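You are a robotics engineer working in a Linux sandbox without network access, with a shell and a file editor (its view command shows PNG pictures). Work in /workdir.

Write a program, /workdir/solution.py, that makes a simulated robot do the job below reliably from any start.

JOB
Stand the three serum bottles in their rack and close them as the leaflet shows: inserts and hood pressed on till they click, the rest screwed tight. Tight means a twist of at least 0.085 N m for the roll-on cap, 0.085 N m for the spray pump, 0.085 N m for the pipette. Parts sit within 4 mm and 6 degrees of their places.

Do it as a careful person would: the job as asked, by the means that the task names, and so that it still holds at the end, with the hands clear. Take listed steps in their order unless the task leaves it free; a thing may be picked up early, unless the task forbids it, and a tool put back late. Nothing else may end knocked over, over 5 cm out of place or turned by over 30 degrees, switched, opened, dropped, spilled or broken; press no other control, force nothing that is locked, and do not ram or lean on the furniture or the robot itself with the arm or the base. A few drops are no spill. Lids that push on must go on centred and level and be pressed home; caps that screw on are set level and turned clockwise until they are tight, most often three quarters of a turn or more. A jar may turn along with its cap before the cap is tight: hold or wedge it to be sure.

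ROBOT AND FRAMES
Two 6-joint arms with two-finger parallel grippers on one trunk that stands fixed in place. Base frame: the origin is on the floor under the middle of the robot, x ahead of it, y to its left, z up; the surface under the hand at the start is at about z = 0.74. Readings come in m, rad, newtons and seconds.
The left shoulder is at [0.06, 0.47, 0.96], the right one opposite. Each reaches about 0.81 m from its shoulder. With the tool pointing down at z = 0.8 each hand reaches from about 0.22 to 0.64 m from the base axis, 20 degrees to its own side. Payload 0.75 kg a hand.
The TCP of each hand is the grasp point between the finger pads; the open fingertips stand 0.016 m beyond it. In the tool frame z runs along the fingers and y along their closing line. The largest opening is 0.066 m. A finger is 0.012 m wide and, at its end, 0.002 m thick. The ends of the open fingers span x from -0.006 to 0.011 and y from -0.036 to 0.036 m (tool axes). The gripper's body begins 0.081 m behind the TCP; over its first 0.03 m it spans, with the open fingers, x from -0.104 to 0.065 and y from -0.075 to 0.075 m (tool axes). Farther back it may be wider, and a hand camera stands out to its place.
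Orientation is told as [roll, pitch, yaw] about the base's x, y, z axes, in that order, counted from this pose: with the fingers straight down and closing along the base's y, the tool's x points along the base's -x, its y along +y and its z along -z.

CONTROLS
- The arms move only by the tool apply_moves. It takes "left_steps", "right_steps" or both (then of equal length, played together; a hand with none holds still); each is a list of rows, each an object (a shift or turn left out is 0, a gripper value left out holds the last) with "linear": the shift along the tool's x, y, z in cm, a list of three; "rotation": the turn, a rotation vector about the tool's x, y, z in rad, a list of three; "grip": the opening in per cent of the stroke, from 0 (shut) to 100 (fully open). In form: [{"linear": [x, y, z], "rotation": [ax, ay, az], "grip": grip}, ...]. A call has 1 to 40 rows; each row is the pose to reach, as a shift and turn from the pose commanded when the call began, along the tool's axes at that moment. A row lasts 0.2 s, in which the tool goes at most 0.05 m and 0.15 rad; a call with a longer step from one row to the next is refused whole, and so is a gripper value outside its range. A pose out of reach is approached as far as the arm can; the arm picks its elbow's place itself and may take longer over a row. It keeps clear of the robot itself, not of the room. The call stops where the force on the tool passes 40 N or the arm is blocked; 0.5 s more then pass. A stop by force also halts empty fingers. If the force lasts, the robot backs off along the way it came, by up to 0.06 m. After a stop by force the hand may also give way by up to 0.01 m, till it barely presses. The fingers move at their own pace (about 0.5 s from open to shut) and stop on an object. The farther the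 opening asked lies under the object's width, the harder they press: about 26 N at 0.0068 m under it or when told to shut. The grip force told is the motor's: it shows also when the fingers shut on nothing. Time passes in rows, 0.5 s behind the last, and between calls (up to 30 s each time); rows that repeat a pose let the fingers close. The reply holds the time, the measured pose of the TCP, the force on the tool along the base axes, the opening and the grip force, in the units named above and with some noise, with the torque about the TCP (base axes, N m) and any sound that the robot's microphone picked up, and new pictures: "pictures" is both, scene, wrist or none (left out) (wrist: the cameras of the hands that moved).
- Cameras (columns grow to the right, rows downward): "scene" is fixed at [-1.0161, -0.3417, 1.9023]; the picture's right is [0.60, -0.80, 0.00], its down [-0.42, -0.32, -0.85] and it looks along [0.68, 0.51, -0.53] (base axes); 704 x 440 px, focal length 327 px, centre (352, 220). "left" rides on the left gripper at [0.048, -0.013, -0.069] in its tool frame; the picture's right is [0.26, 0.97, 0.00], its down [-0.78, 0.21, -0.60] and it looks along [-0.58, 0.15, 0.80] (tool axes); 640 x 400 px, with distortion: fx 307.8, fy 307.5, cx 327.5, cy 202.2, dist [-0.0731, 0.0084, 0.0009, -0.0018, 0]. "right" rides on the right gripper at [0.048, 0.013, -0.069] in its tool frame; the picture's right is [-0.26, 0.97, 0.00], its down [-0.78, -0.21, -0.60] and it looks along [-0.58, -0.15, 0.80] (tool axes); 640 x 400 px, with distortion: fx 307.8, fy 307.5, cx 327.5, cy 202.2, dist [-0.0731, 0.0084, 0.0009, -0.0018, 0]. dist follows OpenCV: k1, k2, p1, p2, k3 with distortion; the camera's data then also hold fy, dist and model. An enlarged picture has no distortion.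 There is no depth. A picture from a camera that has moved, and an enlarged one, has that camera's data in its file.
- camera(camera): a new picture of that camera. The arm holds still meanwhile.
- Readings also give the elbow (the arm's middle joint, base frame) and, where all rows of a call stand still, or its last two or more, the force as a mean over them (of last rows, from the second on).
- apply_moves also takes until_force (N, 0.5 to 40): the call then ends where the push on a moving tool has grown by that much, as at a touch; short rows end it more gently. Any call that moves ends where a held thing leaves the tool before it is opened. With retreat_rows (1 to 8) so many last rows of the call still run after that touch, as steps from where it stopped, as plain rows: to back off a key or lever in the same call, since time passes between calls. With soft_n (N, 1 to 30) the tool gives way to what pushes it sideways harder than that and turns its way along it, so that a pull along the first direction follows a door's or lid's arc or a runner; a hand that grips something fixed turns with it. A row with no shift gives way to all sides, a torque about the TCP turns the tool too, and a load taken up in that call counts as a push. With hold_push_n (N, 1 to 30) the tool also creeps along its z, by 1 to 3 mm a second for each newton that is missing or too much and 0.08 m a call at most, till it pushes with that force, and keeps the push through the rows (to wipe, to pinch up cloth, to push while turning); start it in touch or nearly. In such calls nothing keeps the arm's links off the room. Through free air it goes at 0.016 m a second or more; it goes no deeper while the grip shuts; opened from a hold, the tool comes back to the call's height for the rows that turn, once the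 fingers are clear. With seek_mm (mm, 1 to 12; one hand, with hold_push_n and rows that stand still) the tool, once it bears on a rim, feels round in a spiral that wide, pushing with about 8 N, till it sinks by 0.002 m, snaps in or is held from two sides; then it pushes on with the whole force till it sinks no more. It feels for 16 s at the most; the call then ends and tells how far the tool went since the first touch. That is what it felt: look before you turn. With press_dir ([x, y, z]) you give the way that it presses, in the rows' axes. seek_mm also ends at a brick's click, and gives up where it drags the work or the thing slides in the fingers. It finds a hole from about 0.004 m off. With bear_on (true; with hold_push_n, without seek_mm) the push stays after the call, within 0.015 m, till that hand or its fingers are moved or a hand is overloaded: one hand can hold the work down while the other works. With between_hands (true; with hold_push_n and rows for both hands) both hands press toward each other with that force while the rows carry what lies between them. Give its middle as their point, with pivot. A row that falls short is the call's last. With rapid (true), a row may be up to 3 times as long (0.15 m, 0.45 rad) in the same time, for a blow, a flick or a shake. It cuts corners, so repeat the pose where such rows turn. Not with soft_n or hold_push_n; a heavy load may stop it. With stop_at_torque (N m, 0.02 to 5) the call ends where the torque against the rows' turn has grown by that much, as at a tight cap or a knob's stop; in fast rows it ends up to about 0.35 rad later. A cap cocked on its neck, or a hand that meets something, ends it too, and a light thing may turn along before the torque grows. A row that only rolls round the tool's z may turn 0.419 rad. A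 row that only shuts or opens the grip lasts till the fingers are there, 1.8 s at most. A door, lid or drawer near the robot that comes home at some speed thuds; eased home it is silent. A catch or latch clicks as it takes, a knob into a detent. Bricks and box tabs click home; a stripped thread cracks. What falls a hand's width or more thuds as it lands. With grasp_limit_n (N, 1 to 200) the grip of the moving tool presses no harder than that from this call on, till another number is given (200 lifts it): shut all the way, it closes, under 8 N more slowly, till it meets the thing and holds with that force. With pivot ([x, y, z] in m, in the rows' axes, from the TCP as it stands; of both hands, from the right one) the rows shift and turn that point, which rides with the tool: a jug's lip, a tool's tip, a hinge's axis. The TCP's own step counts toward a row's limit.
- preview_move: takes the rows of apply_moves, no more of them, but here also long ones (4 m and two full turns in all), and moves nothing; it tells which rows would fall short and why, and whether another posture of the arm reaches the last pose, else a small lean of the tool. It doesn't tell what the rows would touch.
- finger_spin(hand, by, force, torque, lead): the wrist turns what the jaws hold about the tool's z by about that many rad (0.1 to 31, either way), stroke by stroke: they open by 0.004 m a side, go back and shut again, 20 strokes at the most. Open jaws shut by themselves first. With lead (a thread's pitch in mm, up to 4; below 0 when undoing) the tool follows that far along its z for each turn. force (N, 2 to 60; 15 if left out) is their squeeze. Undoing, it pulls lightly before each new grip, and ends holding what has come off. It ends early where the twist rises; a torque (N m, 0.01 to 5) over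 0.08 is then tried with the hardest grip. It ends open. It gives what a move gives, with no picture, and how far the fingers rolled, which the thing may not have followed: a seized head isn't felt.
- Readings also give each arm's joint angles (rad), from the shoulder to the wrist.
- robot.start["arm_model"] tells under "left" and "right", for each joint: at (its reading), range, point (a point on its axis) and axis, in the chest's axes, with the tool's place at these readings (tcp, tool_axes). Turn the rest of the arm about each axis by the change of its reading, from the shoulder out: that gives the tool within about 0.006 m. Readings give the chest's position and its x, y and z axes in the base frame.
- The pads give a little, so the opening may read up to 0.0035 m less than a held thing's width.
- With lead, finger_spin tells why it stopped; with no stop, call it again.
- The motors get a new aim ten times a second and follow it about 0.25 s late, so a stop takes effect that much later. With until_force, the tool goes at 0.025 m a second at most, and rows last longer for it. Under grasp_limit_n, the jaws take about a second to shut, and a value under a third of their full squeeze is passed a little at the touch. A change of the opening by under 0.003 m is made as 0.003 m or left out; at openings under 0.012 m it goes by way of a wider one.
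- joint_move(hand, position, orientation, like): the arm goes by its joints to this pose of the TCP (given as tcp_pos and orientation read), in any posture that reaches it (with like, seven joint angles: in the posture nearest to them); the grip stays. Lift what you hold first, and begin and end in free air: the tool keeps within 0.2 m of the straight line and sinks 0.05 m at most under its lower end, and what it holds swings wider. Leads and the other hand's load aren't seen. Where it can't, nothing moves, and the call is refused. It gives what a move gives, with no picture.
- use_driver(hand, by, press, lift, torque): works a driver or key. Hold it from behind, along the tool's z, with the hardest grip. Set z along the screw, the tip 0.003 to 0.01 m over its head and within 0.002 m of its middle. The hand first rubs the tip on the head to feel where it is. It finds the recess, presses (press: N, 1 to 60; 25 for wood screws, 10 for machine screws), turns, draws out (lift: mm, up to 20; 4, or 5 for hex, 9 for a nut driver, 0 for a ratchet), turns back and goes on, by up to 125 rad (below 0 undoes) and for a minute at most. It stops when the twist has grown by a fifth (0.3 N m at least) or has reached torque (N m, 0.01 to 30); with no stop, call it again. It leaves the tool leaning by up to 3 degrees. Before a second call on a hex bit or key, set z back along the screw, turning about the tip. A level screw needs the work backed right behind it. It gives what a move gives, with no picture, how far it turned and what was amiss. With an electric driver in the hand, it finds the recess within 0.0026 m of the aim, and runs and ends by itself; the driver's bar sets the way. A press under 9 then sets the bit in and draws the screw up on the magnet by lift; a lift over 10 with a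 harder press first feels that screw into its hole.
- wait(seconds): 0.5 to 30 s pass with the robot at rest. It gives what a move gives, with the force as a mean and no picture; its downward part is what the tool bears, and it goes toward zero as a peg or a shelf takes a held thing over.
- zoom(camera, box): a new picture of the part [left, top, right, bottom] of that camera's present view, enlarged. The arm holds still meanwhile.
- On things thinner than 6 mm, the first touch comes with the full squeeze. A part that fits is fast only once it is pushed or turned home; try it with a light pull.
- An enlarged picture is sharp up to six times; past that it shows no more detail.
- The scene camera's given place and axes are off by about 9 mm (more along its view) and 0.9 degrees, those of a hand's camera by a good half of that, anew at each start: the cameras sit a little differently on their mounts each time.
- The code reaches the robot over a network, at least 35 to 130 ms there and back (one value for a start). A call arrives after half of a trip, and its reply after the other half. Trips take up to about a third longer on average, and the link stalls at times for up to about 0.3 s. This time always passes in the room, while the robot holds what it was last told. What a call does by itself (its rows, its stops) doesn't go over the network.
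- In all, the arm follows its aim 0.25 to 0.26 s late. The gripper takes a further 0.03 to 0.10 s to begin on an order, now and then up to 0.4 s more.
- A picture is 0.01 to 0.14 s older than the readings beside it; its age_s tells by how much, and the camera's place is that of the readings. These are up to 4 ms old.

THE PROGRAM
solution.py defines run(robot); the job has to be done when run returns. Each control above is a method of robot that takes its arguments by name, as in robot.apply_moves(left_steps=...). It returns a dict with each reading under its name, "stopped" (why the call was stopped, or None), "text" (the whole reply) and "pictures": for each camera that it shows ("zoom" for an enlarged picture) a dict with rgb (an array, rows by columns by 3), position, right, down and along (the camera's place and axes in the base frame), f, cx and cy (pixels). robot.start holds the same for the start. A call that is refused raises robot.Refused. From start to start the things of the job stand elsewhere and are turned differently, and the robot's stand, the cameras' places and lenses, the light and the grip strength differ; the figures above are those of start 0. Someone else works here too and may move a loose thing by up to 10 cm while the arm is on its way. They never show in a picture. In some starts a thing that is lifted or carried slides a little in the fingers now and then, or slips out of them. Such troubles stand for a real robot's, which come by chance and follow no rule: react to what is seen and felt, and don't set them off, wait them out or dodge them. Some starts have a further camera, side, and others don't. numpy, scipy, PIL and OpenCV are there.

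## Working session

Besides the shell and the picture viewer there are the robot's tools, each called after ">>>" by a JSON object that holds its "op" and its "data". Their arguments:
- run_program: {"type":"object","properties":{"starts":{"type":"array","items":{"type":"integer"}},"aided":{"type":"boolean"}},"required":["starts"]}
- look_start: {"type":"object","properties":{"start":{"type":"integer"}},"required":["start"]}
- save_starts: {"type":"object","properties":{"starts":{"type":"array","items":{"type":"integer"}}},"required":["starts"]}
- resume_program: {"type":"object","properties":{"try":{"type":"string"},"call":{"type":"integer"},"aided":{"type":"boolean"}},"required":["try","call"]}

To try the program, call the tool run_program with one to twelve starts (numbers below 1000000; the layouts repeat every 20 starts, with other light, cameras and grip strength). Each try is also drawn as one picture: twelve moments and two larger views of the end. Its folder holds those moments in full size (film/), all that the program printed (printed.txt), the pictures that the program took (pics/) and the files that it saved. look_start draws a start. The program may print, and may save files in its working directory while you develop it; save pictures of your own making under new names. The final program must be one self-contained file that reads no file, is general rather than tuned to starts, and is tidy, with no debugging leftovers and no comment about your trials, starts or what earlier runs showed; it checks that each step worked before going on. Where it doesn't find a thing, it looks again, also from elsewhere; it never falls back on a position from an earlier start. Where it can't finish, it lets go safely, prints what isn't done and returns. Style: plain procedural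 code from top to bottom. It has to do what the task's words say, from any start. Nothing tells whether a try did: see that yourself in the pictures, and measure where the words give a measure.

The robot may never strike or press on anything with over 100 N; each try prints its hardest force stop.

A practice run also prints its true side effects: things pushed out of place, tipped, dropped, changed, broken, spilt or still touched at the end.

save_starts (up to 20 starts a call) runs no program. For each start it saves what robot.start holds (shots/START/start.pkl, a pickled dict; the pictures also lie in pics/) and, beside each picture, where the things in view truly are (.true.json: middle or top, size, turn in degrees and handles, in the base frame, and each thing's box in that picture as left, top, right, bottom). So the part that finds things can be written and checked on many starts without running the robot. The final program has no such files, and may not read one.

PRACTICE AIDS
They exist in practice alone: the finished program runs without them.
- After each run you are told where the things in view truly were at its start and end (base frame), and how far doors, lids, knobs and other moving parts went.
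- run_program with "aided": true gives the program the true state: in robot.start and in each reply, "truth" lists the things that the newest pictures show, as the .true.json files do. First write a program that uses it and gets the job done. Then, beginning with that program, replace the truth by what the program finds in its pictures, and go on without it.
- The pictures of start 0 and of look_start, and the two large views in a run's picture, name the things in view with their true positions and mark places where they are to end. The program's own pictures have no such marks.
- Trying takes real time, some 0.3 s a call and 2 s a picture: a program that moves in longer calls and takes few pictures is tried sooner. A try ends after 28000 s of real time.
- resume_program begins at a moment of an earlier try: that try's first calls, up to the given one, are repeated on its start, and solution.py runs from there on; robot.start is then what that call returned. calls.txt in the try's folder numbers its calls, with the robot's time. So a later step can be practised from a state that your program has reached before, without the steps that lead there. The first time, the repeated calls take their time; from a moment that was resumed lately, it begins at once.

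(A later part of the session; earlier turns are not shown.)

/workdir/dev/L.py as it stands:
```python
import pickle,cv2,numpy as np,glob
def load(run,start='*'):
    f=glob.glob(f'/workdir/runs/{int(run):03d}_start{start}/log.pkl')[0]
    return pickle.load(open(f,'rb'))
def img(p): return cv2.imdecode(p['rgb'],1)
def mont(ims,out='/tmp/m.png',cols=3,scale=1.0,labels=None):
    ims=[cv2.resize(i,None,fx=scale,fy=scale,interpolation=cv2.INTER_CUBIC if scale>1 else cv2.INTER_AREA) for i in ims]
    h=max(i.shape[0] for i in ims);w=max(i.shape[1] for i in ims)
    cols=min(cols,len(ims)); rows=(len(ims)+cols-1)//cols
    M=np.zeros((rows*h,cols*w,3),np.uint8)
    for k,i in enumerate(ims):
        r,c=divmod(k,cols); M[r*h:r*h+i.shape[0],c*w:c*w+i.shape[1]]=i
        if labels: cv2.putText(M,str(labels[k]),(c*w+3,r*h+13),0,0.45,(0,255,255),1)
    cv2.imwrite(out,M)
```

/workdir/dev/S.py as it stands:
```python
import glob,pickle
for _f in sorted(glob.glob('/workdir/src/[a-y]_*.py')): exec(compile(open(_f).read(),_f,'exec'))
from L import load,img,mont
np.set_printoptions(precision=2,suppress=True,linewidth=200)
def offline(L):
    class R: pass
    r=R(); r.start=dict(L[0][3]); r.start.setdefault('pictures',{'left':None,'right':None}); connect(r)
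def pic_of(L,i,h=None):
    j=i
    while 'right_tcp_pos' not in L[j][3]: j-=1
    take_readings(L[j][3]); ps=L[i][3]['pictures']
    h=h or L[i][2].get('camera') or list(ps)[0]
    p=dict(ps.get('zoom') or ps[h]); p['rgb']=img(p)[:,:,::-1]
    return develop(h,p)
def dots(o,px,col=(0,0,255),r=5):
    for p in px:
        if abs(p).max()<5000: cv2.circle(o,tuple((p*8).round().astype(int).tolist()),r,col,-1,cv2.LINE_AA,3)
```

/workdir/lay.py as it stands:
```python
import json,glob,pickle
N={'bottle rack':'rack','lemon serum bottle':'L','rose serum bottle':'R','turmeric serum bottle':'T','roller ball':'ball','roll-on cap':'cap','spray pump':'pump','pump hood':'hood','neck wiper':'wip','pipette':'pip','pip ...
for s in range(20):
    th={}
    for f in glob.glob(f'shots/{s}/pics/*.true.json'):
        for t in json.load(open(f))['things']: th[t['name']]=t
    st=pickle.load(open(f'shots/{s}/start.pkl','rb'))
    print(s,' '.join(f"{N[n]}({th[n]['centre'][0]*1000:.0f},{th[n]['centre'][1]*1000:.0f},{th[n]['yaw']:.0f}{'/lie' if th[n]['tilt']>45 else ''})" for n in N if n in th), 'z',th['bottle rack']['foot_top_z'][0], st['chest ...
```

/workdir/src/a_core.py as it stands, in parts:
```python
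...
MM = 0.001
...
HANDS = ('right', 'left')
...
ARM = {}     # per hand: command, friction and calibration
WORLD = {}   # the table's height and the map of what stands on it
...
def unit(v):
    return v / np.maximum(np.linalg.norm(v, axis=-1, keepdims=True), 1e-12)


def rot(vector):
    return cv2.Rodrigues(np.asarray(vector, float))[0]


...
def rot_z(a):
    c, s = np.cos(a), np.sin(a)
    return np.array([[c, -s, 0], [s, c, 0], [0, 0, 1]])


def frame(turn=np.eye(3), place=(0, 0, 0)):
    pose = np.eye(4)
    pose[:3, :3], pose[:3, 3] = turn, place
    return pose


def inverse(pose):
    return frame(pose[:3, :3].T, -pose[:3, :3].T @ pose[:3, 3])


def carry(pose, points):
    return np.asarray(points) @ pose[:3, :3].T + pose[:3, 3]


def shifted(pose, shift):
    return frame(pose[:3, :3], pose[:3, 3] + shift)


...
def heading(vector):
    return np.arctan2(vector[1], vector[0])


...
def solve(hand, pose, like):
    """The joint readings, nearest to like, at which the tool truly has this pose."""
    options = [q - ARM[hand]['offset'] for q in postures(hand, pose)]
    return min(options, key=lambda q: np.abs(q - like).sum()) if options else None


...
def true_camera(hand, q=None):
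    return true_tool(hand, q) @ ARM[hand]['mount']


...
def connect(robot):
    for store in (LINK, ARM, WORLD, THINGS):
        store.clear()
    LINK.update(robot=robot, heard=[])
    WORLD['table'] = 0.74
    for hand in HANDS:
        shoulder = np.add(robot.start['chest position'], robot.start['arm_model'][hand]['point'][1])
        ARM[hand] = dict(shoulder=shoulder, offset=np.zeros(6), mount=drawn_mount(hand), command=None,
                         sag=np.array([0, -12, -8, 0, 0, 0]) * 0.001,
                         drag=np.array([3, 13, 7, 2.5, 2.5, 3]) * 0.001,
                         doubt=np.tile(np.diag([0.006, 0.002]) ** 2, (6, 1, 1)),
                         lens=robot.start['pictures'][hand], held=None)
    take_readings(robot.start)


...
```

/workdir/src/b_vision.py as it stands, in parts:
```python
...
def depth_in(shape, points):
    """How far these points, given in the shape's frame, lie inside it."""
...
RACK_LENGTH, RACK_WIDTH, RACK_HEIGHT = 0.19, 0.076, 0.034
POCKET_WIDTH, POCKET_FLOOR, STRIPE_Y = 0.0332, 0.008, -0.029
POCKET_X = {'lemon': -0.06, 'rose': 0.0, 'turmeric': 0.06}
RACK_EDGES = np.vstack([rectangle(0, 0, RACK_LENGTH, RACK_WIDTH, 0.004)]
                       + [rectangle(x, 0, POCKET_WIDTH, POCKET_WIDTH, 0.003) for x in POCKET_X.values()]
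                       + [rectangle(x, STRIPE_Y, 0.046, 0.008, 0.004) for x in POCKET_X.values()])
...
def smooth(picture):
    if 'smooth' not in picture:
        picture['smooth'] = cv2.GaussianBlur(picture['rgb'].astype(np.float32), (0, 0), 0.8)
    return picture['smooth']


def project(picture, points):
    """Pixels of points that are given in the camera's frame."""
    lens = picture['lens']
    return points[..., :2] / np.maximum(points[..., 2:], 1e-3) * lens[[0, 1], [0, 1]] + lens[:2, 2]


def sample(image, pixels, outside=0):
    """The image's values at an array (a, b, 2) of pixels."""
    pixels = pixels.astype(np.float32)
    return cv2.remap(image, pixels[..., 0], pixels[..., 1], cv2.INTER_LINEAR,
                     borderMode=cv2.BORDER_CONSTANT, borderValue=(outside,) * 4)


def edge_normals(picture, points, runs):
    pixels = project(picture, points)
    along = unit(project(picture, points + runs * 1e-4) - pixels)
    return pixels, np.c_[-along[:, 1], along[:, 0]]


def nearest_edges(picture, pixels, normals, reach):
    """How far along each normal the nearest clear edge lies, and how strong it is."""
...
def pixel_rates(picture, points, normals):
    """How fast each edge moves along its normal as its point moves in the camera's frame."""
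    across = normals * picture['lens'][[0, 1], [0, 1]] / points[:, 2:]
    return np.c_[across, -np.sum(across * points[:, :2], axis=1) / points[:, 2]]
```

```bash
cd /workdir && cat dev/vis0.py dev/a5.py dev/base0.py dev/b1.py && python3 lay.py && ls runs runs/006_start6 && cat solution.py | head -120
```

```text
import numpy as np, cv2
from scipy.spatial.transform import Rotation as Rot
def rv(v): return Rot.from_rotvec(v).as_matrix()
def lg(R): return Rot.from_matrix(R).as_rotvec()
def mkpic(p,bgr):
    K=np.array([[p['f'],0,p['cx']],[0,p.get('fy',p['f']),p['cy']],[0,0,1.]])
    if 'dist' in p and p['dist'] is not None: bgr=cv2.undistort(bgr,K,np.array(p['dist'],float))
    R=np.array([p['right'],p['down'],p['along']]).T; u,_,v=np.linalg.svd(R)
    return dict(bgr=bgr,im=cv2.GaussianBlur(bgr.astype(np.float32),(0,0),0.8),K=K,R=u@v,t=np.array(p['position'],float))
def proj(K,Xc): return Xc[:,:2]/Xc[:,2:]*[K[0,0],K[1,1]]+K[:2,2]
def search(im,uv,n,rng):
    s=np.arange(-rng-1,rng+1.01,0.5); t=np.c_[-n[:,1],n[:,0]]; acc=0
    for k in (-2,0,2):
        P=(uv+k*t)[:,None]+s[None,:,None]*n[:,None]
        acc=acc+cv2.remap(im,P[...,0].astype(np.float32),P[...,1].astype(np.float32),cv2.INTER_LINEAR,borderMode=cv2.BORDER_REPLICATE)
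    g=np.linalg.norm(acc[:,4:]-acc[:,:-4],axis=2)/6; s=s[2:-2]
    pk=(g[:,1:-1]>=g[:,2:])&(g[:,1:-1]>=g[:,:-2])
    i=np.argmax(np.where(pk,np.minimum(g[:,1:-1],25)*np.exp(-0.5*(s[1:-1]/(0.7*rng))**2),0),1)+1; a=np.arange(len(i))
    d=g[a,i-1]-2*g[a,i]+g[a,i+1]
    return s[i]+0.25*np.clip((g[a,i-1]-g[a,i+1])/np.minimum(d,-1e-6),-2,2),g[a,i]*pk[a,i-1]
def rect(cx,cy,w,h,z,n=8):
    c=np.array([[-1,-1],[1,-1],[1,1],[-1,1],[-1,-1]])*[w/2,h/2]+[cx,cy]; P=[];T=[]
    for a,b in zip(c,c[1:]):
        k=max(2,int(np.linalg.norm(b-a)/0.004)) if n is None else n
        for u in (np.arange(k)+0.5)/k*0.86+0.07: P.append([*(a+(b-a)*u),z]); T.append([*(b-a)/np.linalg.norm(b-a),0])
    return np.array(P),np.array(T)
def rackmodel(g):
    pw,pitch,py,sw,sh,sy=g
    L=[rect(0,0,.19,.076,0,25)]+[rect(k*pitch,py,pw,pw,0) for k in (-1,0,1)]+[rect(k*pitch,sy,sw,sh,0,6) for k in (-1,0,1)]
    return np.vstack([a for a,b in L]),np.vstack([b for a,b in L])
def fmask(P):
    g=P['bgr'].max(2); m=(g<45).astype(np.uint8)
    m=cv2.morphologyEx(m,cv2.MORPH_OPEN,np.ones((15,15),np.uint8))
    return cv2.dilate(m,np.ones((9,9),np.uint8))>0
def edgepts(P,R,t,X,T):
    Xc=X@R.T+t; uv=proj(P['K'],Xc); d=proj(P['K'],Xc+1e-4*T@R.T)-uv; d/=np.linalg.norm(d,axis=1)[:,None]
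    h,w=P['im'].shape[:2]; ok=(uv>4).all(1)&(uv[:,0]<w-5)&(uv[:,1]<h-5)
    ii=np.clip(uv,0,[w-1,h-1]).astype(int); ok&=~P['mask'][ii[:,1],ii[:,0]]
    return Xc,uv,np.c_[d[:,1],-d[:,0]],ok
def coarse(P,R,t,X,T,rng):
    im=cv2.GaussianBlur(P['im'],(0,0),2); gx=cv2.Sobel(im,-1,1,0)/8; gy=cv2.Sobel(im,-1,0,1)/8
    gx[P['mask']]=0; gy[P['mask']]=0; best=(0,)
    for roll in np.radians([-6,-4,-2,0,2,4,6]):
        ax=t/np.linalg.norm(t); R1=rv(ax*roll)@R
        Xc,uv,n,ok=edgepts(P,R1,t,X,T)
        s=np.arange(-rng,rng+1,3); S=np.stack(np.meshgrid(s,s),-1).reshape(-1,1,2); Q=(uv[None]+S).astype(np.float32)
        g=cv2.remap(gx,Q[...,0],Q[...,1],0)*n[None,:,:1]+cv2.remap(gy,Q[...,0],Q[...,1],0)*n[None,:,1:]
        sc=np.minimum(np.linalg.norm(g,axis=2),6).sum(1); k=sc.argmax()
        if sc[k]>best[0]: best=(sc[k],R1,S[k,0])
    _,R1,s=best; f=P['K'][0,0]
    return R1,t+np.array([s[0],s[1],0])*t[2]/f
def fit(P,R,t,X,T,rngs=(10,8,6,4,3,3,2)):
    K=P['K']
    for rng in rngs:
        Xc,uv,n,ok=edgepts(P,R,t,X,T); d,g=search(P['im'],uv,n,rng); ok&=g>2.5
        m=np.c_[n[:,0]*K[0,0],n[:,1]*K[1,1]]/Xc[:,2:]; Jp=np.c_[m,-(m*Xc[:,:2]).sum(1)/Xc[:,2]]
        J=np.c_[Jp,np.cross(Xc-t,Jp)]; x=np.zeros(6)
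        for it in range(6):
            w=ok/(1+((d-J@x)/(0.25*rng))**2)**2
            x=np.linalg.solve((J*w[:,None]).T@J+1e-3*np.eye(6),(J*w[:,None]).T@d)
        t=t+x[:3]; R=rv(x[3:])@R
    res=d-J@x
    return R,t,res,ok,J
def draw(P,R,t,X,T):
    o=P['bgr'].copy(); Xc,uv,n,ok=edgepts(P,R,t,X,T)
    for p in uv[ok]: cv2.circle(o,tuple((p*8).round().astype(int)),6,(0,0,255),-1,cv2.LINE_AA,3)
    return o
exec(open('base0.py').read()); exec(open('kin0.py').read())
from scipy.optimize import least_squares
np.set_printoptions(precision=2,suppress=True,linewidth=200)
D=pickle.load(open('cal.pkl','rb'))
def mount(h):
    s=1 if h=='right' else -1
    R=np.array([[-0.256*s,-0.7758,-0.5767],[0.9667,-0.2054*s,-0.1527*s],[0,-0.5966,0.8025]]); u,_,v=np.linalg.svd(R)
    return np.array([0.048,0.0128*s,-0.0695]),u@v
def grav(q):
    A=Rz(q[0]); B=A@Ry(q[1]+q[2]); C=B@Rz(q[3]); R=C@Ry(q[4])@Rz(q[5])
    E=A@Ry(q[1])@[0.06,0,0.3]; W=E+B[:,2]*L2; Gc=W+R@[-0.015,0,0.095]; dn=np.array([0,0,-9.81])
    tq=lambda ax,o,ms: sum(m*ax@np.cross(c-o,dn) for m,c in ms)
    ms=[(0.8,E*0.65),(0.7,E+B[:,2]*0.17),(0.85,Gc)]
    return np.array([0,tq(A[:,1],0*E,ms),tq(A[:,1],E,ms[1:]),tq(B[:,2],W,ms[2:]),tq(C[:,1],W,ms[2:]),tq(R[:,2],W,ms[2:])])
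for key,(obs,Rw,tw,M) in D.items():
    h=key[1]; cm,Rm=mount(h)
    for o in obs:
        Rt=o['Rc']@Rm.T; o['qq']=ik(h,o['tc']-Rt@cm,Rt,o['q']); o['g']=grav(o['qq'])
    for mode in (0,1,2,3):
        def resid(x,raw=False):
            out=[]
            for o in obs:
                dq=x[:6]+(mode>=1)*x[15:21]*o['g']+(mode>=2)*x[21:27]*np.tanh(o['g']/0.02)
                p,R=fk(h,o['qq']+dq); Rc=R@Rm@rv(x[6:9]); tc=p+R@(cm+x[9:12])
                Rr=rv(np.r_[x[27:29]*(mode>=3),x[14]])@Rw; tr=tw+[x[12],x[13],x[29]*(mode>=3)]
                dt=Rc.T@(tr-tc)-o['t']; dr=lg(Rc.T@Rr@o['R'].T)
                out.append(np.r_[Rc@dt*1000,np.degrees(Rc@dr)] if raw else np.r_[dt/0.0005,dr/0.003])
            if raw: return np.array(out)
            return np.r_[np.ravel(out),x[:6]/0.05,x[6:9]/0.008,x[9:12]/0.005,x[12:14]/0.0005,x[14]/0.006,x[15:21]/0.03,x[21:27]/0.01,x[27:29]/0.01,x[29]/0.003]
        r=least_squares(resid,np.zeros(30),x_scale=0.01,loss='soft_l1',f_scale=2); x=r.x
        e=resid(x,True); print(key,mode,'rms',np.sqrt((e**2).mean(0)),'dq',np.degrees(x[:6]),'mount',np.degrees(x[6:9]),x[9:12]*1000)
        if mode in (2,3): print('      flex',np.degrees(x[15:21]),'lash',np.degrees(x[21:27]),'rack',x[12:14]*1000,np.degrees(x[[14,27,28]]),x[29]*1000)
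import numpy as np, cv2, pickle, time
from scipy.spatial.transform import Rotation as Rot
R0=np.diag([-1.,1,-1])
LOG=[]
def rpy2R(o): return Rot.from_euler('xyz',o).as_matrix()@R0
def R2rpy(R): return Rot.from_matrix(R@R0).as_euler('xyz')
def rv(v): return Rot.from_rotvec(v).as_matrix()
def lg(R): return Rot.from_matrix(R).as_rotvec()
G={}
def call(name,tag=None,**kw):
    r=getattr(G['robot'],name)(**kw)
    rr={k:v for k,v in r.items() if k!='pictures'}
    rr['pictures']={c:{k:(v if k!='rgb' else cv2.imencode('.jpg',v[:,:,::-1],[1,95,cv2.IMWRITE_JPEG_SAMPLING_FACTOR,cv2.IMWRITE_JPEG_SAMPLING_FACTOR_444])[1]) for k,v in p.items()} for c,p in (r.get('pictures') or {}).items()}
    LOG.append((name,tag,kw,rr))
    for k,v in r.items(): G[k]=v
    return r
def pose(h): return np.array(G[h+'_tcp_pos']),rpy2R(G[h+'_orientation'])
def save(): pickle.dump(LOG,open('log.pkl','wb'))
def init(robot):
    G['robot']=robot; G.update(robot.start); LOG.append(('start',None,{},{k:v for k,v in robot.start.items() if k!='pictures'}))
def rel(h,dp,dr=(0,0,0),n=None,grip=None,hold=0,tag=None,**kw):
    p,R=pose(h); l=R.T@np.array(dp,float); a=R.T@np.array(dr,float)
    n=n or max(1,int(np.ceil(max(np.linalg.norm(l)/0.03,np.linalg.norm(a)/0.12))))
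    rows=[{'linear':list(l*100*k/n),'rotation':list(a*k/n)} for k in range(1,n+1)]
    rows+= [dict(rows[-1]) for _ in range(hold)]
    if grip is not None:
        for r in rows: r['grip']=grip
    return call('apply_moves',tag=tag,**{h+'_steps':rows},**kw)
def goto(h,pt,Rt,it=1,**kw):
    for i in range(it):
        p,R=pose(h); r=rel(h,np.array(pt)-p,lg(Rt@R.T),**(kw if i==it-1 else {}))
    return r
def toolR(yaw,pitch=0,roll=0): return rv([0,0,yaw])@rv([0,pitch,0])@rv([roll,0,0])@R0
CAM={'right':(np.array([0.048,0.013,-0.069]),np.array([-0.58,-0.15,0.80])),'left':(np.array([0.048,-0.013,-0.069]),np.array([-0.58,0.15,0.80]))}
from S import *
# finger edge lines, jointly with the mounts
D=pickle.load(open('cal.pkl','rb'))
M={(6,'right'):([-0.36,-0.31,-0.25],[3.63,-0.91,-2.44]),(6,'left'):([-0.34,-0.05,-0.04],[-1.91,-2.05,-5.72]),(15,'right'):([0.68,0.24,0.18],[-0.69,2.65,-1.01]),(15,'left'):([0.07,0.04,-0.02],[5.71,-1.49,-2.34]),(12,'right'):([0.16,0.1,0.03],[-1.53,-4.34,1.8]),(12,'left'):([-0.16,-0.16,-0.08],[-3.81,-0.61,1.79])}
pics={}
for st in (6,15,12):
    L=load(6,st); offline(L)
    for h in HANDS: pics[st,h]=[pic_of(L,i) for i,e in enumerate(L) if e[1]=='finger '+h and e[3][h+'_grip_width']>0.024]
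keys=list(M)
def lines(g,w):
    P=[];T=[];K=[]
    for s in (-1,1):
        for k,(a,b,n) in enumerate((([g[0],g[1],14],[g[2],g[3],-25],20),([0.5,g[4],g[5]],[7.5,g[4],g[10]],6),([g[6],g[7],14],[g[8],g[9],-12],16))):
            a,b=np.array(a)*MM,np.array(b)*MM
            for u in np.linspace(0,1,n): p=a+(b-a)*u; P.append([p[0],s*(w/2+p[1]),p[2]]); T.append(unit(b-a)*[1,s,1]); K.append(k)
    return np.array(P),np.array(T),np.array(K)
def mount(key,x):
    m=drawn_mount(key[1]); return frame(m[:3,:3]@rot(np.radians(M[key][0])+x[3:]),m[:3,3]+np.array(M[key][1])*MM+x[:3])
x=np.r_[-2,0,-12,1,0,16,9,3,15,10,16,np.zeros(36)]
for reach in (25,20,15,10,6,4,3,2):
    obs=[]
    for i,key in enumerate(keys):
        for P in pics[key]:
            X,T,K=lines(x,P['width']); C=inverse(mount(key,x[11+6*i:17+6*i])); px,n=edge_normals(P,carry(C,X),T@C[:3,:3].T)
            dark=P.setdefault('d',dict(P,smooth=np.minimum(smooth(P),70)))
            d,s=nearest_edges(dark if reach>5 else P,px,n,reach); ok=(s>0.08)&(px>5).all(1)&(px<[634,394]).all(1)
            obs.append((i,key,P,px+n*d[:,None],n,ok))
    def res(x):
        o=[]
        for i,key,P,tg,n,ok in obs:
            X,T,K=lines(x,P['width']); o.append((((project(P,carry(inverse(mount(key,x[11+6*i:17+6*i])),X))-tg)*n).sum(1))[ok])
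        return np.r_[np.concatenate(o)*0.3,(x[11:].reshape(6,6)/[.0004,.0004,.002,.003,.01,.01]).ravel()+(np.arange(36)==2)*100*(x[5]-16)]
    r=least_squares(res,x,x_scale=np.r_[np.ones(11),np.full(36,.001)],loss='cauchy',f_scale=0.1*reach,max_nfev=8); x=r.x
    print(reach,x[:11],np.median(abs(r.fun[:-36]))/0.3)
print(x[11:].reshape(6,6)*1000)
ims=[]
for key in (keys[0],keys[3]):
  for P in pics[key][:4:3]:
    i=keys.index(key); o=P['rgb'][:,:,::-1].copy(); dots(o,project(P,carry(inverse(mount(key,x[11+6*i:17+6*i])),lines(x,P['width'])[0])),r=8); ims.append(o)
mont(ims,cols=2)
0 rack(594,-198,148) L(571,103,-77) R(456,-215,6) T(576,-33,145) ball(435,-260,10/lie) cap(515,-24,141/lie) pump(399,-103,169/lie) hood(403,-329,-41) wip(399,27,-159) pip(653,-415,30/lie) blk(560,-340,-90) honey(450,165,-90) z 0.74 [-0.0, -0.0002, 0.9599]
1 rack(520,-11,73) L(588,-155,-24) R(407,-106,147) T(587,-282,100) ball(342,-102,142/lie) cap(282,-232,-54/lie) pump(389,-242,140/lie) hood(425,-38,159) pip(372,-430,55/lie) blk(460,-340,-90) honey(350,165,-90) z 0.74 [-0.0002, 0.0001, 0.9599]
2 rack(451,-126,95) L(534,-83,173) R(487,18,109) T(312,-164,172) ball(579,-27,48/lie) cap(583,-188,36/lie) pump(310,-57,128/lie) hood(406,-412,-9) wip(347,-268,-7) pip(396,16,176/lie) blk(460,-340,-90) honey(350,165,-90) z 0.74 [0.0002, 0.0001, 0.96]
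3 rack(478,-208,93) L(358,-113,-57) R(343,-46,147) T(489,75,-34) ball(572,-126,-150/lie) cap(574,-216,67/lie) pump(378,-240,-82/lie) hood(416,-43,93) wip(398,108,178) pip(494,-12,-115/lie) blk(460,-340,-90) honey(350,165,-90) z 0.74 [-0.0, 0.0001, 0.96]
4 rack(438,-201,103) L(401,107,-173) R(582,-175,-65) T(321,-72,-49) ball(276,-20,99/lie) cap(487,-62,114/lie) pump(571,-267,-55/lie) hood(577,2,-47) wip(312,-182,7) pip(523,-444,87/lie) blk(460,-340,-90) honey(350,165,-90) z 0.74 [-0.0, -0.0, 0.96]
5 rack(483,-101,-104) L(308,-215,-90) R(583,21,-120) T(473,-263,2) ball(368,-4,139/lie) cap(394,-422,158/lie) pump(341,-118,-133/lie) hood(327,59,-77) wip(383,-211,-8) pip(370,-273,-13/lie) blk(460,-340,-90) honey(350,165,-90) z 0.74 [0.0001, 0.0, 0.96]
6 rack(467,-68,93) L(555,49,-28) R(335,-76,-62) T(385,72,176) cap(463,-238,-102/lie) pump(326,-197,-19/lie) hood(345,-298,-67) pip(434,-474,-74/lie) blk(460,-340,-90) leaf(701,-233,-99) honey(350,165,-90) z 0.74 [0.0, 0.0, 0.96]
7 rack(570,-235,-87) L(440,-201,-62) R(531,57,154) T(592,-5,-41) ball(496,-264,144/lie) cap(417,-457,102/lie) pump(428,-103,-65/lie) hood(671,-231,151) wip(501,-136,101) pip(675,-305,28/lie) blk(560,-390,-90) honey(450,115,-90) z 0.74 [0.0002, 0.0001, 0.9598]
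8 rack(479,-215,39) L(324,-143,97) R(524,51,164) T(555,-67,2) ball(348,-354,16/lie) cap(420,64,132/lie) hood(507,-47,-94) pip(424,-62,-141/lie) blk(460,-340,-90) z 0.74 [-0.0001, -0.0001, 0.9599]
9 rack(494,-145,75) L(372,-1,-40) R(321,101,-102) T(329,-79,9) cap(599,-11,-50/lie) pump(610,-331,88/lie) wip(309,20,-2) pip(380,-165,-101/lie) blk(460,-340,-90) honey(350,165,-90) z 0.74 [-0.0, 0.0, 0.9601]
10 rack(460,-244,-106) L(479,-77,-152) R(447,-14,94) T(578,-121,16) ball(455,42,-1/lie) cap(593,-186,122/lie) pump(325,-293,133/lie) hood(289,-177,-58) wip(385,-96,149) pip(315,-393,13/lie) blk(460,-390,-90) honey(350,115,-90) z 0.74 [0.0001, -0.0001, 0.9601]
11 rack(487,-223,-90) L(311,-248,-148) R(466,-30,88) T(322,-124,174) ball(399,-26,-15/lie) cap(574,-383,-55/lie) pump(584,-139,53/lie) hood(352,-372,-31) wip(370,-243,-146) pip(591,-275,-94/lie) blk(460,-440,-90) honey(350,65,-90) z 0.74 [-0.0, 0.0, 0.96]
12 rack(566,-173,82) L(422,101,71) R(464,-31,75) T(324,-13,-37) cap(545,1,-139/lie) pump(407,-130,27/lie) hood(474,56,152) pip(403,-40,-65/lie) blk(460,-340,-90) honey(350,165,-90) z 0.74 [-0.0002, -0.0001, 0.96]
13 rack(470,-170,-90) L(346,-404,173) R(550,-19,-32) T(367,-184,-89) ball(337,20,174/lie) cap(553,-157,-8/lie) pump(377,-277,2/lie) hood(565,-309,110) pip(291,-260,-72/lie) blk(460,-340,-90) honey(350,165,-90) z 0.74 [0.0001, 0.0001, 0.9599]
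14 rack(623,-153,116) L(647,-17,-96) R(460,86,-35) T(616,82,-51) ball(415,29,-115/lie) cap(486,29,163/lie) pump(461,-252,153/lie) hood(647,-392,20) wip(474,-106,4) pip(405,-35,2/lie) blk(560,-340,-90) honey(450,165,-90) z 0.74 [-0.0, 0.0002, 0.96]
15 rack(483,-123,-85) L(402,33,77) R(350,-248,102) T(518,48,39) ball(297,1,-121/lie) cap(530,-275,-117/lie) pump(368,-130,58/lie) hood(324,-327,76) pip(326,-385,8/lie) blk(460,-340,-90) honey(350,165,-90) z 0.74 [0.0001, 0.0001, 0.96]
16 rack(471,-193,-92) L(321,-41,-89) R(460,46,27) T(564,-36,-17) ball(591,-210,-44/lie) cap(395,-113,-26/lie) pump(320,-242,-41/lie) hood(599,-148,-92) wip(410,-35,128) pip(449,-450,122/lie) blk(460,-340,-90) honey(350,165,-90) z 0.74 [-0.0001, 0.0001, 0.96]
17 rack(498,-195,-180) L(536,-100,70) R(434,-78,113) T(315,-174,-17) ball(313,-98,-145/lie) cap(427,-450,115/lie) pump(340,-239,169/lie) hood(439,13,-54) wip(291,50,-169) pip(516,-15,93/lie) blk(460,-340,-90) honey(350,165,-90) z 0.74 [0.0, -0.0001, 0.9599]
18 rack(468,55,178) L(308,-312,-6) R(382,-136,46) T(360,-31,40) cap(466,-166,160/lie) pump(302,-202,137/lie) hood(452,-103,-47) wip(395,-263,-124) pip(516,-244,29/lie) blk(410,-340,-90) honey(300,165,-90) z 0.74 [0.0, 0.0, 0.9599]
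19 rack(470,-220,-90) L(434,-64,53) R(513,-6,110) T(379,-157,-64) ball(429,24,134/lie) cap(545,-323,114/lie) hood(577,-204,-36) wip(325,-62,-54) pip(366,-504,-57/lie) blk(460,-390,-90) honey(350,115,-90) z 0.74 [0.0001, 0.0001, 0.9601]
runs:
002_start1
003_start3
004_start3
005_start3
006_start12
006_start15
006_start6
007_start15

runs/006_start6:
calls.txt
film
film.png
log.pkl
pics
printed.txt
solution.py
import numpy as np, cv2, pickle, time
from scipy.spatial.transform import Rotation as Rot
R0=np.diag([-1.,1,-1])
LOG=[]
def rpy2R(o): return Rot.from_euler('xyz',o).as_matrix()@R0
def R2rpy(R): return Rot.from_matrix(R@R0).as_euler('xyz')
def rv(v): return Rot.from_rotvec(v).as_matrix()
def lg(R): return Rot.from_matrix(R).as_rotvec()
G={}
def call(name,tag=None,**kw):
    r=getattr(G['robot'],name)(**kw)
    rr={k:v for k,v in r.items() if k!='pictures'}
    rr['pictures']={c:{k:(v if k!='rgb' else cv2.imencode('.jpg',v[:,:,::-1],[1,95,cv2.IMWRITE_JPEG_SAMPLING_FACTOR,cv2.IMWRITE_JPEG_SAMPLING_FACTOR_444])[1]) for k,v in p.items()} for c,p in (r.get('pictures') or {}).items()}
    LOG.append((name,tag,kw,rr))
    for k,v in r.items(): G[k]=v
    return r
def pose(h): return np.array(G[h+'_tcp_pos']),rpy2R(G[h+'_orientation'])
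def save(): pickle.dump(LOG,open('log.pkl','wb'))
def init(robot):
    G['robot']=robot; G.update(robot.start); LOG.append(('start',None,{},{k:v for k,v in robot.start.items() if k!='pictures'}))
def rel(h,dp,dr=(0,0,0),n=None,grip=None,hold=0,tag=None,**kw):
    p,R=pose(h); l=R.T@np.array(dp,float); a=R.T@np.array(dr,float)
    n=n or max(1,int(np.ceil(max(np.linalg.norm(l)/0.03,np.linalg.norm(a)/0.12))))
    rows=[{'linear':list(l*100*k/n),'rotation':list(a*k/n)} for k in range(1,n+1)]
    rows+= [dict(rows[-1]) for _ in range(hold)]
    if grip is not None:
        for r in rows: r['grip']=grip
    return call('apply_moves',tag=tag,**{h+'_steps':rows},**kw)
def goto(h,pt,Rt,it=1,**kw):
    for i in range(it):
        p,R=pose(h); r=rel(h,np.array(pt)-p,lg(Rt@R.T),**(kw if i==it-1 else {}))
    return r
def toolR(yaw,pitch=0,roll=0): return rv([0,0,yaw])@rv([0,pitch,0])@rv([roll,0,0])@R0
CAM={'right':(np.array([0.048,0.013,-0.069]),np.array([-0.58,-0.15,0.80])),'left':(np.array([0.048,-0.013,-0.069]),np.array([-0.58,0.15,0.80]))}
SH={'right':np.array([0.06,-0.47,0.96]),'left':np.array([0.06,0.47,0.96])}
L1=np.hypot(0.06,0.3); A1=np.arctan2(0.06,0.3); L2=0.3; L3=0.1997
def Rz(a): c,s=np.cos(a),np.sin(a); return np.array([[c,-s,0],[s,c,0],[0,0,1.]])
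def Ry(a): c,s=np.cos(a),np.sin(a); return np.array([[c,0,s],[0,1,0],[-s,0,c]])
def joints(h,r):
    q=np.array(r[h+'_joint angles'])[[0,1,3,4,5,6]]; s=1 if h=='right' else -1
    return q*[s,1,1,s,1,s]
def fk(h,q):
    A=Rz(q[0]); B=A@Ry(q[1]+q[2]); R=B@Rz(q[3])@Ry(q[4])@Rz(q[5])
    return SH[h]+A@Ry(q[1])@[0.06,0,0.3]+B[:,2]*L2+R[:,2]*L3,R
def ik(h,p,R,like):
    w=p-R[:,2]*L3-SH[h]; q0=np.arctan2(w[1],w[0]); r=np.hypot(w[0],w[1]); d=np.hypot(r,w[2])
    c=(d*d-L1*L1-L2*L2)/(2*L1*L2); e=np.arccos(np.clip(c,-1,1))
    q1=np.arctan2(r,w[2])-np.arctan2(L2*np.sin(e),L1+L2*np.cos(e))-A1; q2=e+A1
    M=(Rz(q0)@Ry(q1+q2)).T@R; best=None
    for s in (1,-1):
        q=np.array([q0,q1,q2,np.arctan2(s*M[1,2],s*M[0,2]),s*np.arccos(np.clip(M[2,2],-1,1)),np.arctan2(s*M[2,1],-s*M[2,0])])
        if best is None or np.abs(q-like).sum()<np.abs(best-like).sum(): best=q
    return best
CMD={}
def jmove(h,q,tag=None):
    p,R=fk(h,q); s=1 if h=='right' else -1; qq=q*[s,1,1,s,1,s]
    r=call('joint_move',tag=tag,hand=h,position=list(p),orientation=list(R2rpy(R)),like=[qq[0],qq[1],0,*qq[2:]]); CMD[h]=q.copy(); return r
def play(h,Q,tag=None,**kw):
    p0,Ra=fk(h,CMD[h])
    rows=[{'linear':list(Ra.T@(p-p0)*100),'rotation':list(lg(Ra.T@R))} for p,R in (fk(h,q) for q in Q)]
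    CMD[h]=Q[-1].copy()
    return call('apply_moves',tag=(tag,Q[-1].copy()),**{h+'_steps':rows},**kw)
def run(robot):
    init(robot)
    h='right'
    q0=ik(h,np.array([0.45,-0.22,0.9]),toolR(0.3),joints(h,G))
    r=jmove(h,q0,('jm',q0)); print(r['text'][-600:])
    for i in range(5): call('camera',tag=('rest',q0),camera=h); call('wait',tag=('rest',q0),seconds=0.5)
    st=np.array([1.5,3,3,1.5,1.5,1.5])*1e-3; q=q0.copy()
    for d,n in ((1,20),(-1,30),(1,20)):
        for i in range(n):
            q=q+d*st; play(h,[q],'ramp')
    rng=np.random.default_rng(0)
    for i in range(24):
        q1=q0+rng.uniform(-1,1,6)*st*14
        if i%2: play(h,[q+(q1-q)*k/4 for k in (1,2,3,4,4)],'step')
        else: play(h,[q1,q1],'step1')
        q=q1
        play(h,[q+st*[3,6,4,4,4,4]*a for a in (1.3,1.3,-1.2,-1.2,1.1,1.1,-1,-1,.9,.9,-.8,-.8,.7,.7,-.6,-.6,.4,.4,0)],'dither')
    # side views of the right hand by the left camera
    q=ik('left',np.array([0.36,0.16,1.02]),toolR(-1.57,-0.95),joints('left',G)); jmove('left',q)
    for yaw in (0,1.57):
        q=ik(h,np.array([0.36,-0.16,0.96]),toolR(yaw),joints(h,G)); jmove(h,q)
        rel(h,[0,0,0],grip=40,hold=3)
        r=call('camera',tag='hand',camera='left'); P=r['pictures']['left']
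        for dz,w in ((0.07,150),(0.01,60)):
            v=pose(h)[0]+[0,0,dz]-P['position']; z=v@P['along']; cx=P['cx']+P['f']*(v@P['right'])/z; cy=P['cy']+P['f']*(v@P['down'])/z
            call('zoom',tag='hand',camera='left',box=[int(cx-w*1.4),int(max(0,cy-w*.9)),int(cx+w*1.4),int(min(400,cy+w*.9))])
    save()
```

View /workdir/start0/pics/000_scene.png

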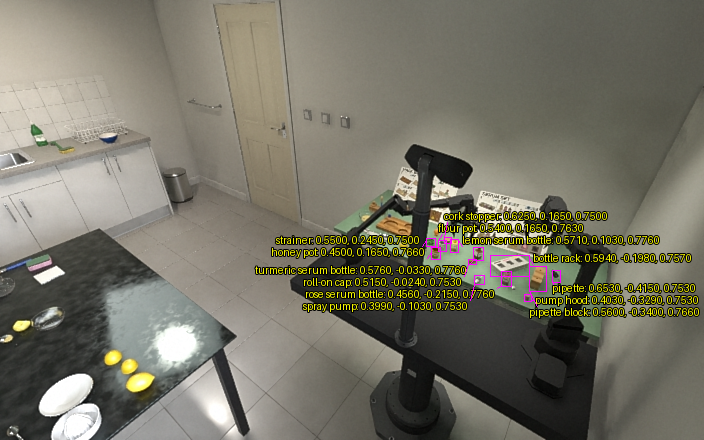

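View /workdir/start0/pics/000_right.png

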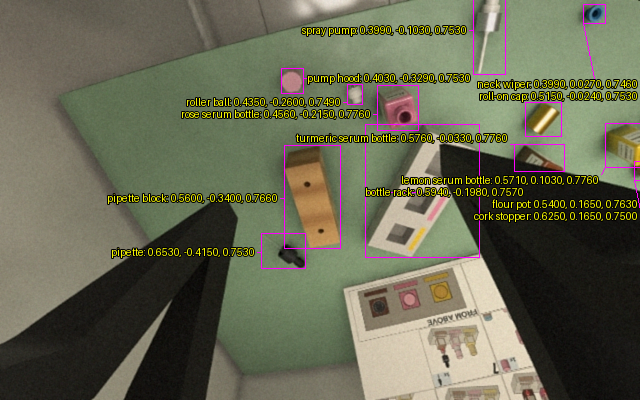

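```bash
cd /workdir && cat >> src/b_vision.py <<'EOF'


# Sections of a finger: z, lowest x, highest x and thickness, in the tool frame.
FINGER = np.array([(-81, -20, 20, 22), (-60, -29, 28, 22), (-45, -24, 29, 22), (-35, -20.5, 20, 21),
                   (-12, -12, 14.2, 14.7), (16, -2.2, 8.6, 2.3)]) * MM
FINGER_LINES = np.array([[(-2.14, 0.09, 14), (-16.28, 4.06, -25)], [(0.5, -0.04, 16), (7.5, -0.04, 15.94)],
                         [(8.71, 2.82, 14), (13.94, 14.15, -12)]]) * MM


def finger_corners(width, side):
    return np.array([[(x, side * (width / 2 + y), z) for x in (low, high) for y in (0, thick)]
                     for z, low, high, thick in FINGER])


def finger_mask(picture):
    if 'fingers' not in picture:
        mask = np.zeros(picture['rgb'].shape[:2], np.uint8)
        to_camera = inverse(ARM[picture['hand']]['mount'])
        for side in (-1, 1):
            pixels = project(picture, carry(to_camera, finger_corners(picture['width'], side)[1:]))
            for pair in zip(pixels, pixels[1:]):
                cv2.fillConvexPoly(mask, cv2.convexHull(np.clip(np.vstack(pair), -2e4, 2e4).astype(np.int32)), 1)
        picture['fingers'] = cv2.distanceTransform(1 - mask, cv2.DIST_L2, 3) - cv2.distanceTransform(mask, cv2.DIST_L2, 3)
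    return picture['fingers']


def behind_finger(picture, points):
    """Which points, given in the camera's frame, a finger hides."""
    shares = np.linspace(0.02, 0.105, 44)[:, None] / np.linalg.norm(points, axis=1)
    rays = carry(ARM[picture['hand']]['mount'], points * np.minimum(shares, 1)[..., None])
    low, high, thick = (np.interp(rays[..., 2], FINGER[:, 0], FINGER[:, k]) for k in (1, 2, 3))
    across = np.abs(rays[..., 1]) - picture['width'] / 2
    return ((rays[..., 2] < FINGER[-1, 0]) & (rays[..., 0] > low) & (rays[..., 0] < high)
            & (across > 0.8 * MM) & (across < thick)).any(axis=0)


def in_view(picture, points, pixels):
    """Which points, given in the camera's frame, show clear of the fingers and the border."""
    height, width = picture['rgb'].shape[:2]
    inside = (points[:, 2] > 0.02) & (pixels > 6).all(axis=1) & (pixels < (width - 7, height - 7)).all(axis=1)
    clearance = sample(finger_mask(picture), pixels[None])[0] / picture['lens'][0, 0]
    margin = ARM[picture['hand']]['finger_margin']
    near = (np.linalg.norm(points, axis=1) < 0.105) & (clearance < -margin)
    if near.any():
        near[near] = ~behind_finger(picture, points[near])
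    return inside & ((clearance > margin) | near)


def finger_edges(width):
    shares = np.linspace(0, 1, 14)[:, None]
    points, runs = [], []
    for side in (-1, 1):
        for a, b in FINGER_LINES:
            points.append((a + (b - a) * shares + [0, width / 2, 0]) * [1, side, 1])
            runs.append(np.tile(unit(b - a) * [1, side, 1], (len(shares), 1)))
    return np.vstack(points), np.vstack(runs)


# ----------------------------------------------------------------- colours

TABLE, PALE, BLACK, YELLOW, PINK, BROWN, BLUE, OTHER, UNSEEN = range(9)
# log(red / green) and log(blue / green), counted from the table's own colour
HUES = [(TABLE, 0.02, 0.01), (TABLE, -0.05, -0.04), (PALE, 0.18, 0.15), (PALE, 0.2, 0.04), (PALE, 0.08, 0.22),
        (YELLOW, 0.24, -0.36), (YELLOW, 0.3, -0.65), (YELLOW, 0.4, -1.1), (PINK, 0.4, 0.22), (PINK, 0.7, 0.3),
        (BROWN, 0.38, -0.1), (BROWN, 0.62, -0.28), (BLUE, -0.2, 0.36), (BLUE, -0.6, 0.6), (OTHER, -0.26, -0.42),
        (OTHER, 0.05, -0.3)]


def tints(picture):
    logs = np.log(smooth(picture) + 6)
    return np.dstack([logs[..., 0] - logs[..., 1], logs[..., 2] - logs[..., 1], logs[..., 1]])


def learn_table_colour(hand, pictures):
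    """Takes the commonest colour below the hand for the table's."""
    xs, ys = np.meshgrid(np.arange(0.3, 0.58, 0.004), np.arange(-0.5, 0.2, 0.004))
    places = np.c_[xs.ravel(), ys.ravel(), np.full(xs.size, WORLD['table'])]
    found = []
    for picture in pictures:
        points = carry(inverse(camera_of(picture)), places)
        pixels = project(picture, points)
        found.append(sample(tints(picture), pixels[None])[0][in_view(picture, points, pixels)])
    found = np.vstack(found)
    colour = np.median(found, axis=0)
    for _ in range(5):
        distance = np.linalg.norm((found - colour) * [1, 1, 0.2], axis=1)
        colour = np.median(found[distance <= np.percentile(distance, 50)], axis=0)
    ARM[hand]['table_colour'] = colour.astype(np.float32)


def colours(picture):
    """The colour class of each pixel."""
    if 'colours' not in picture:
        tint = tints(picture) - ARM[picture['hand']]['table_colour']
        distances = [(tint[..., 0] - u) ** 2 + (tint[..., 1] - v) ** 2 for _, u, v in HUES]
        labels = np.array([hue[0] for hue in HUES], np.uint8)[np.argmin(distances, axis=0)]
        labels[(tint[..., 2] < -0.85) & (labels == PALE) | (tint[..., 2] < -1.3) & (labels == TABLE)] = BLACK
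        picture['colours'] = labels
    labels = picture['colours'].copy()
    labels[finger_mask(picture) < ARM[picture['hand']]['finger_margin'] * picture['lens'][0, 0]] = UNSEEN
    labels[picture['rgb'].max(axis=2) == 0] = UNSEEN
    return labels


def camera_of(picture):
    return true_camera(picture['hand'], picture['q'])


def from_above(picture, image, corner, step, size, outside):
    """The image as it falls on a level plane: rows run along y and columns along x from a corner."""
    to_camera = inverse(camera_of(picture))
    mapping = picture['lens'] @ np.c_[to_camera[:3, :2] * step, carry(to_camera, corner)]
    view = cv2.warpPerspective(image, mapping, size, flags=cv2.INTER_NEAREST | cv2.WARP_INVERSE_MAP,
                               borderValue=outside)
    view[mapping[2, 0] * np.arange(size[0]) + mapping[2, 1] * np.arange(size[1])[:, None] + mapping[2, 2] < 0.02] = outside
    return view


# ------------------------------------------------------------ fitting models

def edge_misses(picture, camera, pose, points, runs, reach, screens=()):
    """Compares a model's edges with a picture.

    Gives the points that show, how far each lies from its edge in pixels, that edge's strength,
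    and how the miss changes as the point moves. screens are (shape, pose) of things in the way.
    """
    to_camera = inverse(camera) @ pose
    seen = carry(to_camera, points)
    pixels, normals = edge_normals(picture, seen, runs @ to_camera[:3, :3].T)
    shows = in_view(picture, seen, pixels)
    for shape, place in screens:
        if shows.any():
            back = inverse(place)
            shows[shows] = ~screened(shape, carry(back, camera[:3, 3]), carry(back @ pose, points[shows]))
    if not shows.any():
        return shows, np.zeros(0), np.zeros(0), np.zeros((0, 3))
    misses, strengths = nearest_edges(picture, pixels[shows], normals[shows], reach)
    return shows, misses, strengths, pixel_rates(picture, seen[shows], normals[shows]) @ to_camera[:3, :3]


def screened(shape, eye, points):
    """Which points a shape that stands apart hides from the eye; all in the shape's frame."""
    middle = np.array([0, 0, shape['height'] / 2])
    radius = np.linalg.norm([*shape['rings'][:, 1].max() * np.ones(2), middle[2]])
    ways, lengths = unit(points - eye), np.linalg.norm(points - eye, axis=1)
    along = ways @ (middle - eye)
    hit = np.linalg.norm(eye + ways * along[:, None] - middle, axis=1) < radius
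    along = np.minimum(along[hit, None] + np.linspace(-radius, radius, 30), lengths[hit, None] - 2 * MM)
    hit[hit] = (depth_in(shape, eye + ways[hit, None] * along[..., None]) > -0.7 * MM).any(axis=1)
    return hit


def fit_pose(views, edges_of, pose, spread, reaches, centre=(0, 0, 0), play_in_view=0.5 * MM, screens=()):
    """Fits a model's pose to the edges in these (picture, camera pose) views.

    spread tells how far the pose may be off along and about its own axes, and reaches how far
    the edges are sought in each round. Gives the pose and the share of its edges that were met.
    """
    count = len(views)
    doubts = np.r_[spread, np.full(3 * count, play_in_view)] + 1e-7
    state = np.zeros(6 + 3 * count)
    for reach in reaches:
        rates, misses, weights, met, total = [], [], [], 0, 0
        for k, (picture, camera) in enumerate(views):
            own = slice(6 + 3 * k, 9 + 3 * k)
            camera = shifted(camera, -pose[:3, :3] @ state[own])
            eye = carry(inverse(pose), camera[:3, 3])
            scale = picture['lens'][0, 0] / np.linalg.norm(eye - centre)
            pixels = np.clip(reach * scale, 2, 40)
            points, runs = edges_of(eye)[:2]
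            shows, miss, strength, rate = edge_misses(picture, camera, pose, points, runs, pixels, screens)
            rows = np.zeros((len(miss), len(state)))
            rows[:, :3], rows[:, 3:6], rows[:, own] = rate, np.cross(points[shows] - centre, rate), rate
            noise = max(0.35 * pixels - 0.2, 0.15 * MM * scale)
            rates.append(rows / noise)
            misses.append(miss / noise)
            weights.append(np.clip((strength - 0.012) / 0.05, 0, 1) * min(0.5, 60 / max(len(miss), 1)))
            met += np.sum((strength > 0.02) & (np.abs(miss) < max(1.0, 0.45 * MM * scale)))
            total += len(miss)
        rates, misses, weights = np.vstack(rates), np.concatenate(misses), np.concatenate(weights)
        step = np.zeros(len(state))
        for _ in range(6):
            trust = weights / (1 + ((misses - rates @ step) / 2) ** 2) ** 2
            step = np.linalg.solve(rates.T @ (rates * trust[:, None]) + np.diag(doubts ** -2),
                                   rates.T @ (trust * misses) - state / doubts ** 2)
        state += step
        turn = rot(step[3:6])
        pose = pose @ frame(turn, step[:3] + centre - turn @ centre)
    return pose, met / max(total, 30)


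def rack_edges(eye):
    return RACK_EDGES[:, :3], RACK_EDGES[:, 3:]


def rack_pattern(turn, step):
    """Weights for the pale plate and its three stripes, as seen from above."""
    span = np.arange(-0.12, 0.1201, step)
    xs, ys = np.meshgrid(span, span)
    x, y = xs * np.cos(turn) + ys * np.sin(turn), ys * np.cos(turn) - xs * np.sin(turn)
    beyond = np.maximum(np.abs(x) - RACK_LENGTH / 2, np.abs(y) - RACK_WIDTH / 2)
    stripes = [(np.abs(x - at) < 0.021) & (np.abs(y - STRIPE_Y) < 0.005) for at in POCKET_X.values()]
    pockets = np.any([(np.abs(x - at) < 0.016) & (np.abs(y) < 0.016) for at in POCKET_X.values()], axis=0)
    plate, rim = (beyond < 0) & ~np.any(stripes, axis=0) & ~pockets, (beyond > 0.003) & (beyond < 0.018)
    return [(plate / plate.sum() - 0.8 * rim / rim.sum()).astype(np.float32)] + [
        (0.3 * stripe / stripe.sum()).astype(np.float32) for stripe in stripes]


def spot_rack(picture, near=None):
    """The rack's pose as this one picture shows it, and the share of its edges that were met."""
    step, top = 0.003, WORLD['table'] + RACK_HEIGHT
    if near is None:
        corner, size, turns = np.array([0.15, -0.65, top]), (220, 330), np.radians(np.arange(0, 360, 6))
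    else:
        corner, size = np.array([near[0, 3] - 0.2, near[1, 3] - 0.2, top]), (134, 134)
        turns = heading(near[:3, 0]) + np.radians(np.arange(-15, 16, 3))
    view = from_above(picture, colours(picture), corner, step, size, UNSEEN)
    layers = [(view == colour).astype(np.float32) for colour in (PALE, YELLOW, PINK, BROWN)]
    best = (0, None)
    for turn in turns:
        score = sum(cv2.filter2D(layer, -1, weights, borderType=cv2.BORDER_CONSTANT)
                    for layer, weights in zip(layers, rack_pattern(turn, step)))
        row, column = np.unravel_index(score.argmax(), score.shape)
        if score[row, column] > best[0]:
            best = score[row, column], frame(rot_z(turn), corner + [column * step, row * step, -RACK_HEIGHT])
    if best[0] < 0.5:
        return None, 0
    return fit_pose([(picture, camera_of(picture))], rack_edges, best[1], [0.02, 0.02, 0.03, 0.15, 0.15, 0.1],
                    np.array([8, 6, 5, 4, 3, 2, 1.5, 1, 1]) * MM, (0, 0, RACK_HEIGHT), 0)
EOF
sed -i "s/lens=robot.start\['pictures'\]\[hand\], held=None)/finger_margin=0.1, held=None)/" src/a_core.py
cat > dev/c1.py <<'EOF'
from S import *
import time
for st in (6,15,12):
    L=load(6,st); offline(L)
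    for h in HANDS:
        pics=[pic_of(L,i) for i,e in enumerate(L) if e[1]=='view '+h and e[3]['pictures']]
        learn_table_colour(h,pics[:3]); out=[]; t=time.time(); near=None
        for P in pics[:30]:
            pose,sh=spot_rack(P,near)
            if near is None and sh>0.6: near=pose
            out.append(sh)
        print(st,h,np.array(out),round(time.time()-t,1))
pal=np.array([(0,120,0),(230,230,230),(0,0,0),(0,230,255),(200,120,255),(20,70,140),(255,80,0),(128,128,0),(80,80,80)],np.uint8)
ims=[]
for P in pics[:30:10]: ims+=[P['rgb'][:,:,::-1],pal[colours(P)]]
mont(ims,cols=2,scale=0.8)
EOF
cd dev && python3 c1.py
```

```text
6 right [1.   1.   1.   0.99 1.   1.   0.81 1.   1.   1.   0.86 0.85 0.89 1.   1.   1.   1.   1.   0.81 1.   1.   0.92 0.99 0.96 1.   0.87 1.   1.   1.   1.  ] 3.8
6 left [1.   1.   0.97 1.   0.9  0.71 0.97 0.98 1.   0.83 0.91 1.   1.   1.   0.95 1.   0.63 0.96 0.45 0.52 1.   0.47 1.   0.98 1.   0.99 0.5  1.   0.63 0.96] 3.5
15 right [0.82 0.97 0.88 0.56 1.   0.87 0.98 0.79 0.81 0.63 0.8  0.93 0.82 0.91 0.93 0.98 0.99 0.93 0.89 0.9  0.89 0.81 0.99 0.83 0.94 0.94 0.84 0.96 1.   0.99] 3.4
15 left [0.93 0.9  0.91 0.83 0.96 0.86 0.89 0.85 0.82 0.99 0.89 0.69 0.92 0.55 0.92 0.81 0.83 0.94 0.62 0.81 0.88 0.83 0.9  0.84 0.83 0.84 0.85 0.83 0.86 0.84] 3.8
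12 right [1.   1.   1.   1.   1.   1.   1.   1.   1.   1.   0.99 1.   1.   0.99 1.   1.   1.   0.95 0.98 1.   1.   1.   1.   1.   1.   1.   1.   1.   1.   1.  ] 3.9
12 left [1. 1. 1. 1. 1. 1. 1. 1. 1. 1. 1. 1. 1. 1. 1. 1. 1. 1. 1. 1. 1. 1. 1. 1. 1. 1. 1. 1. 1. 1.] 3.8
```

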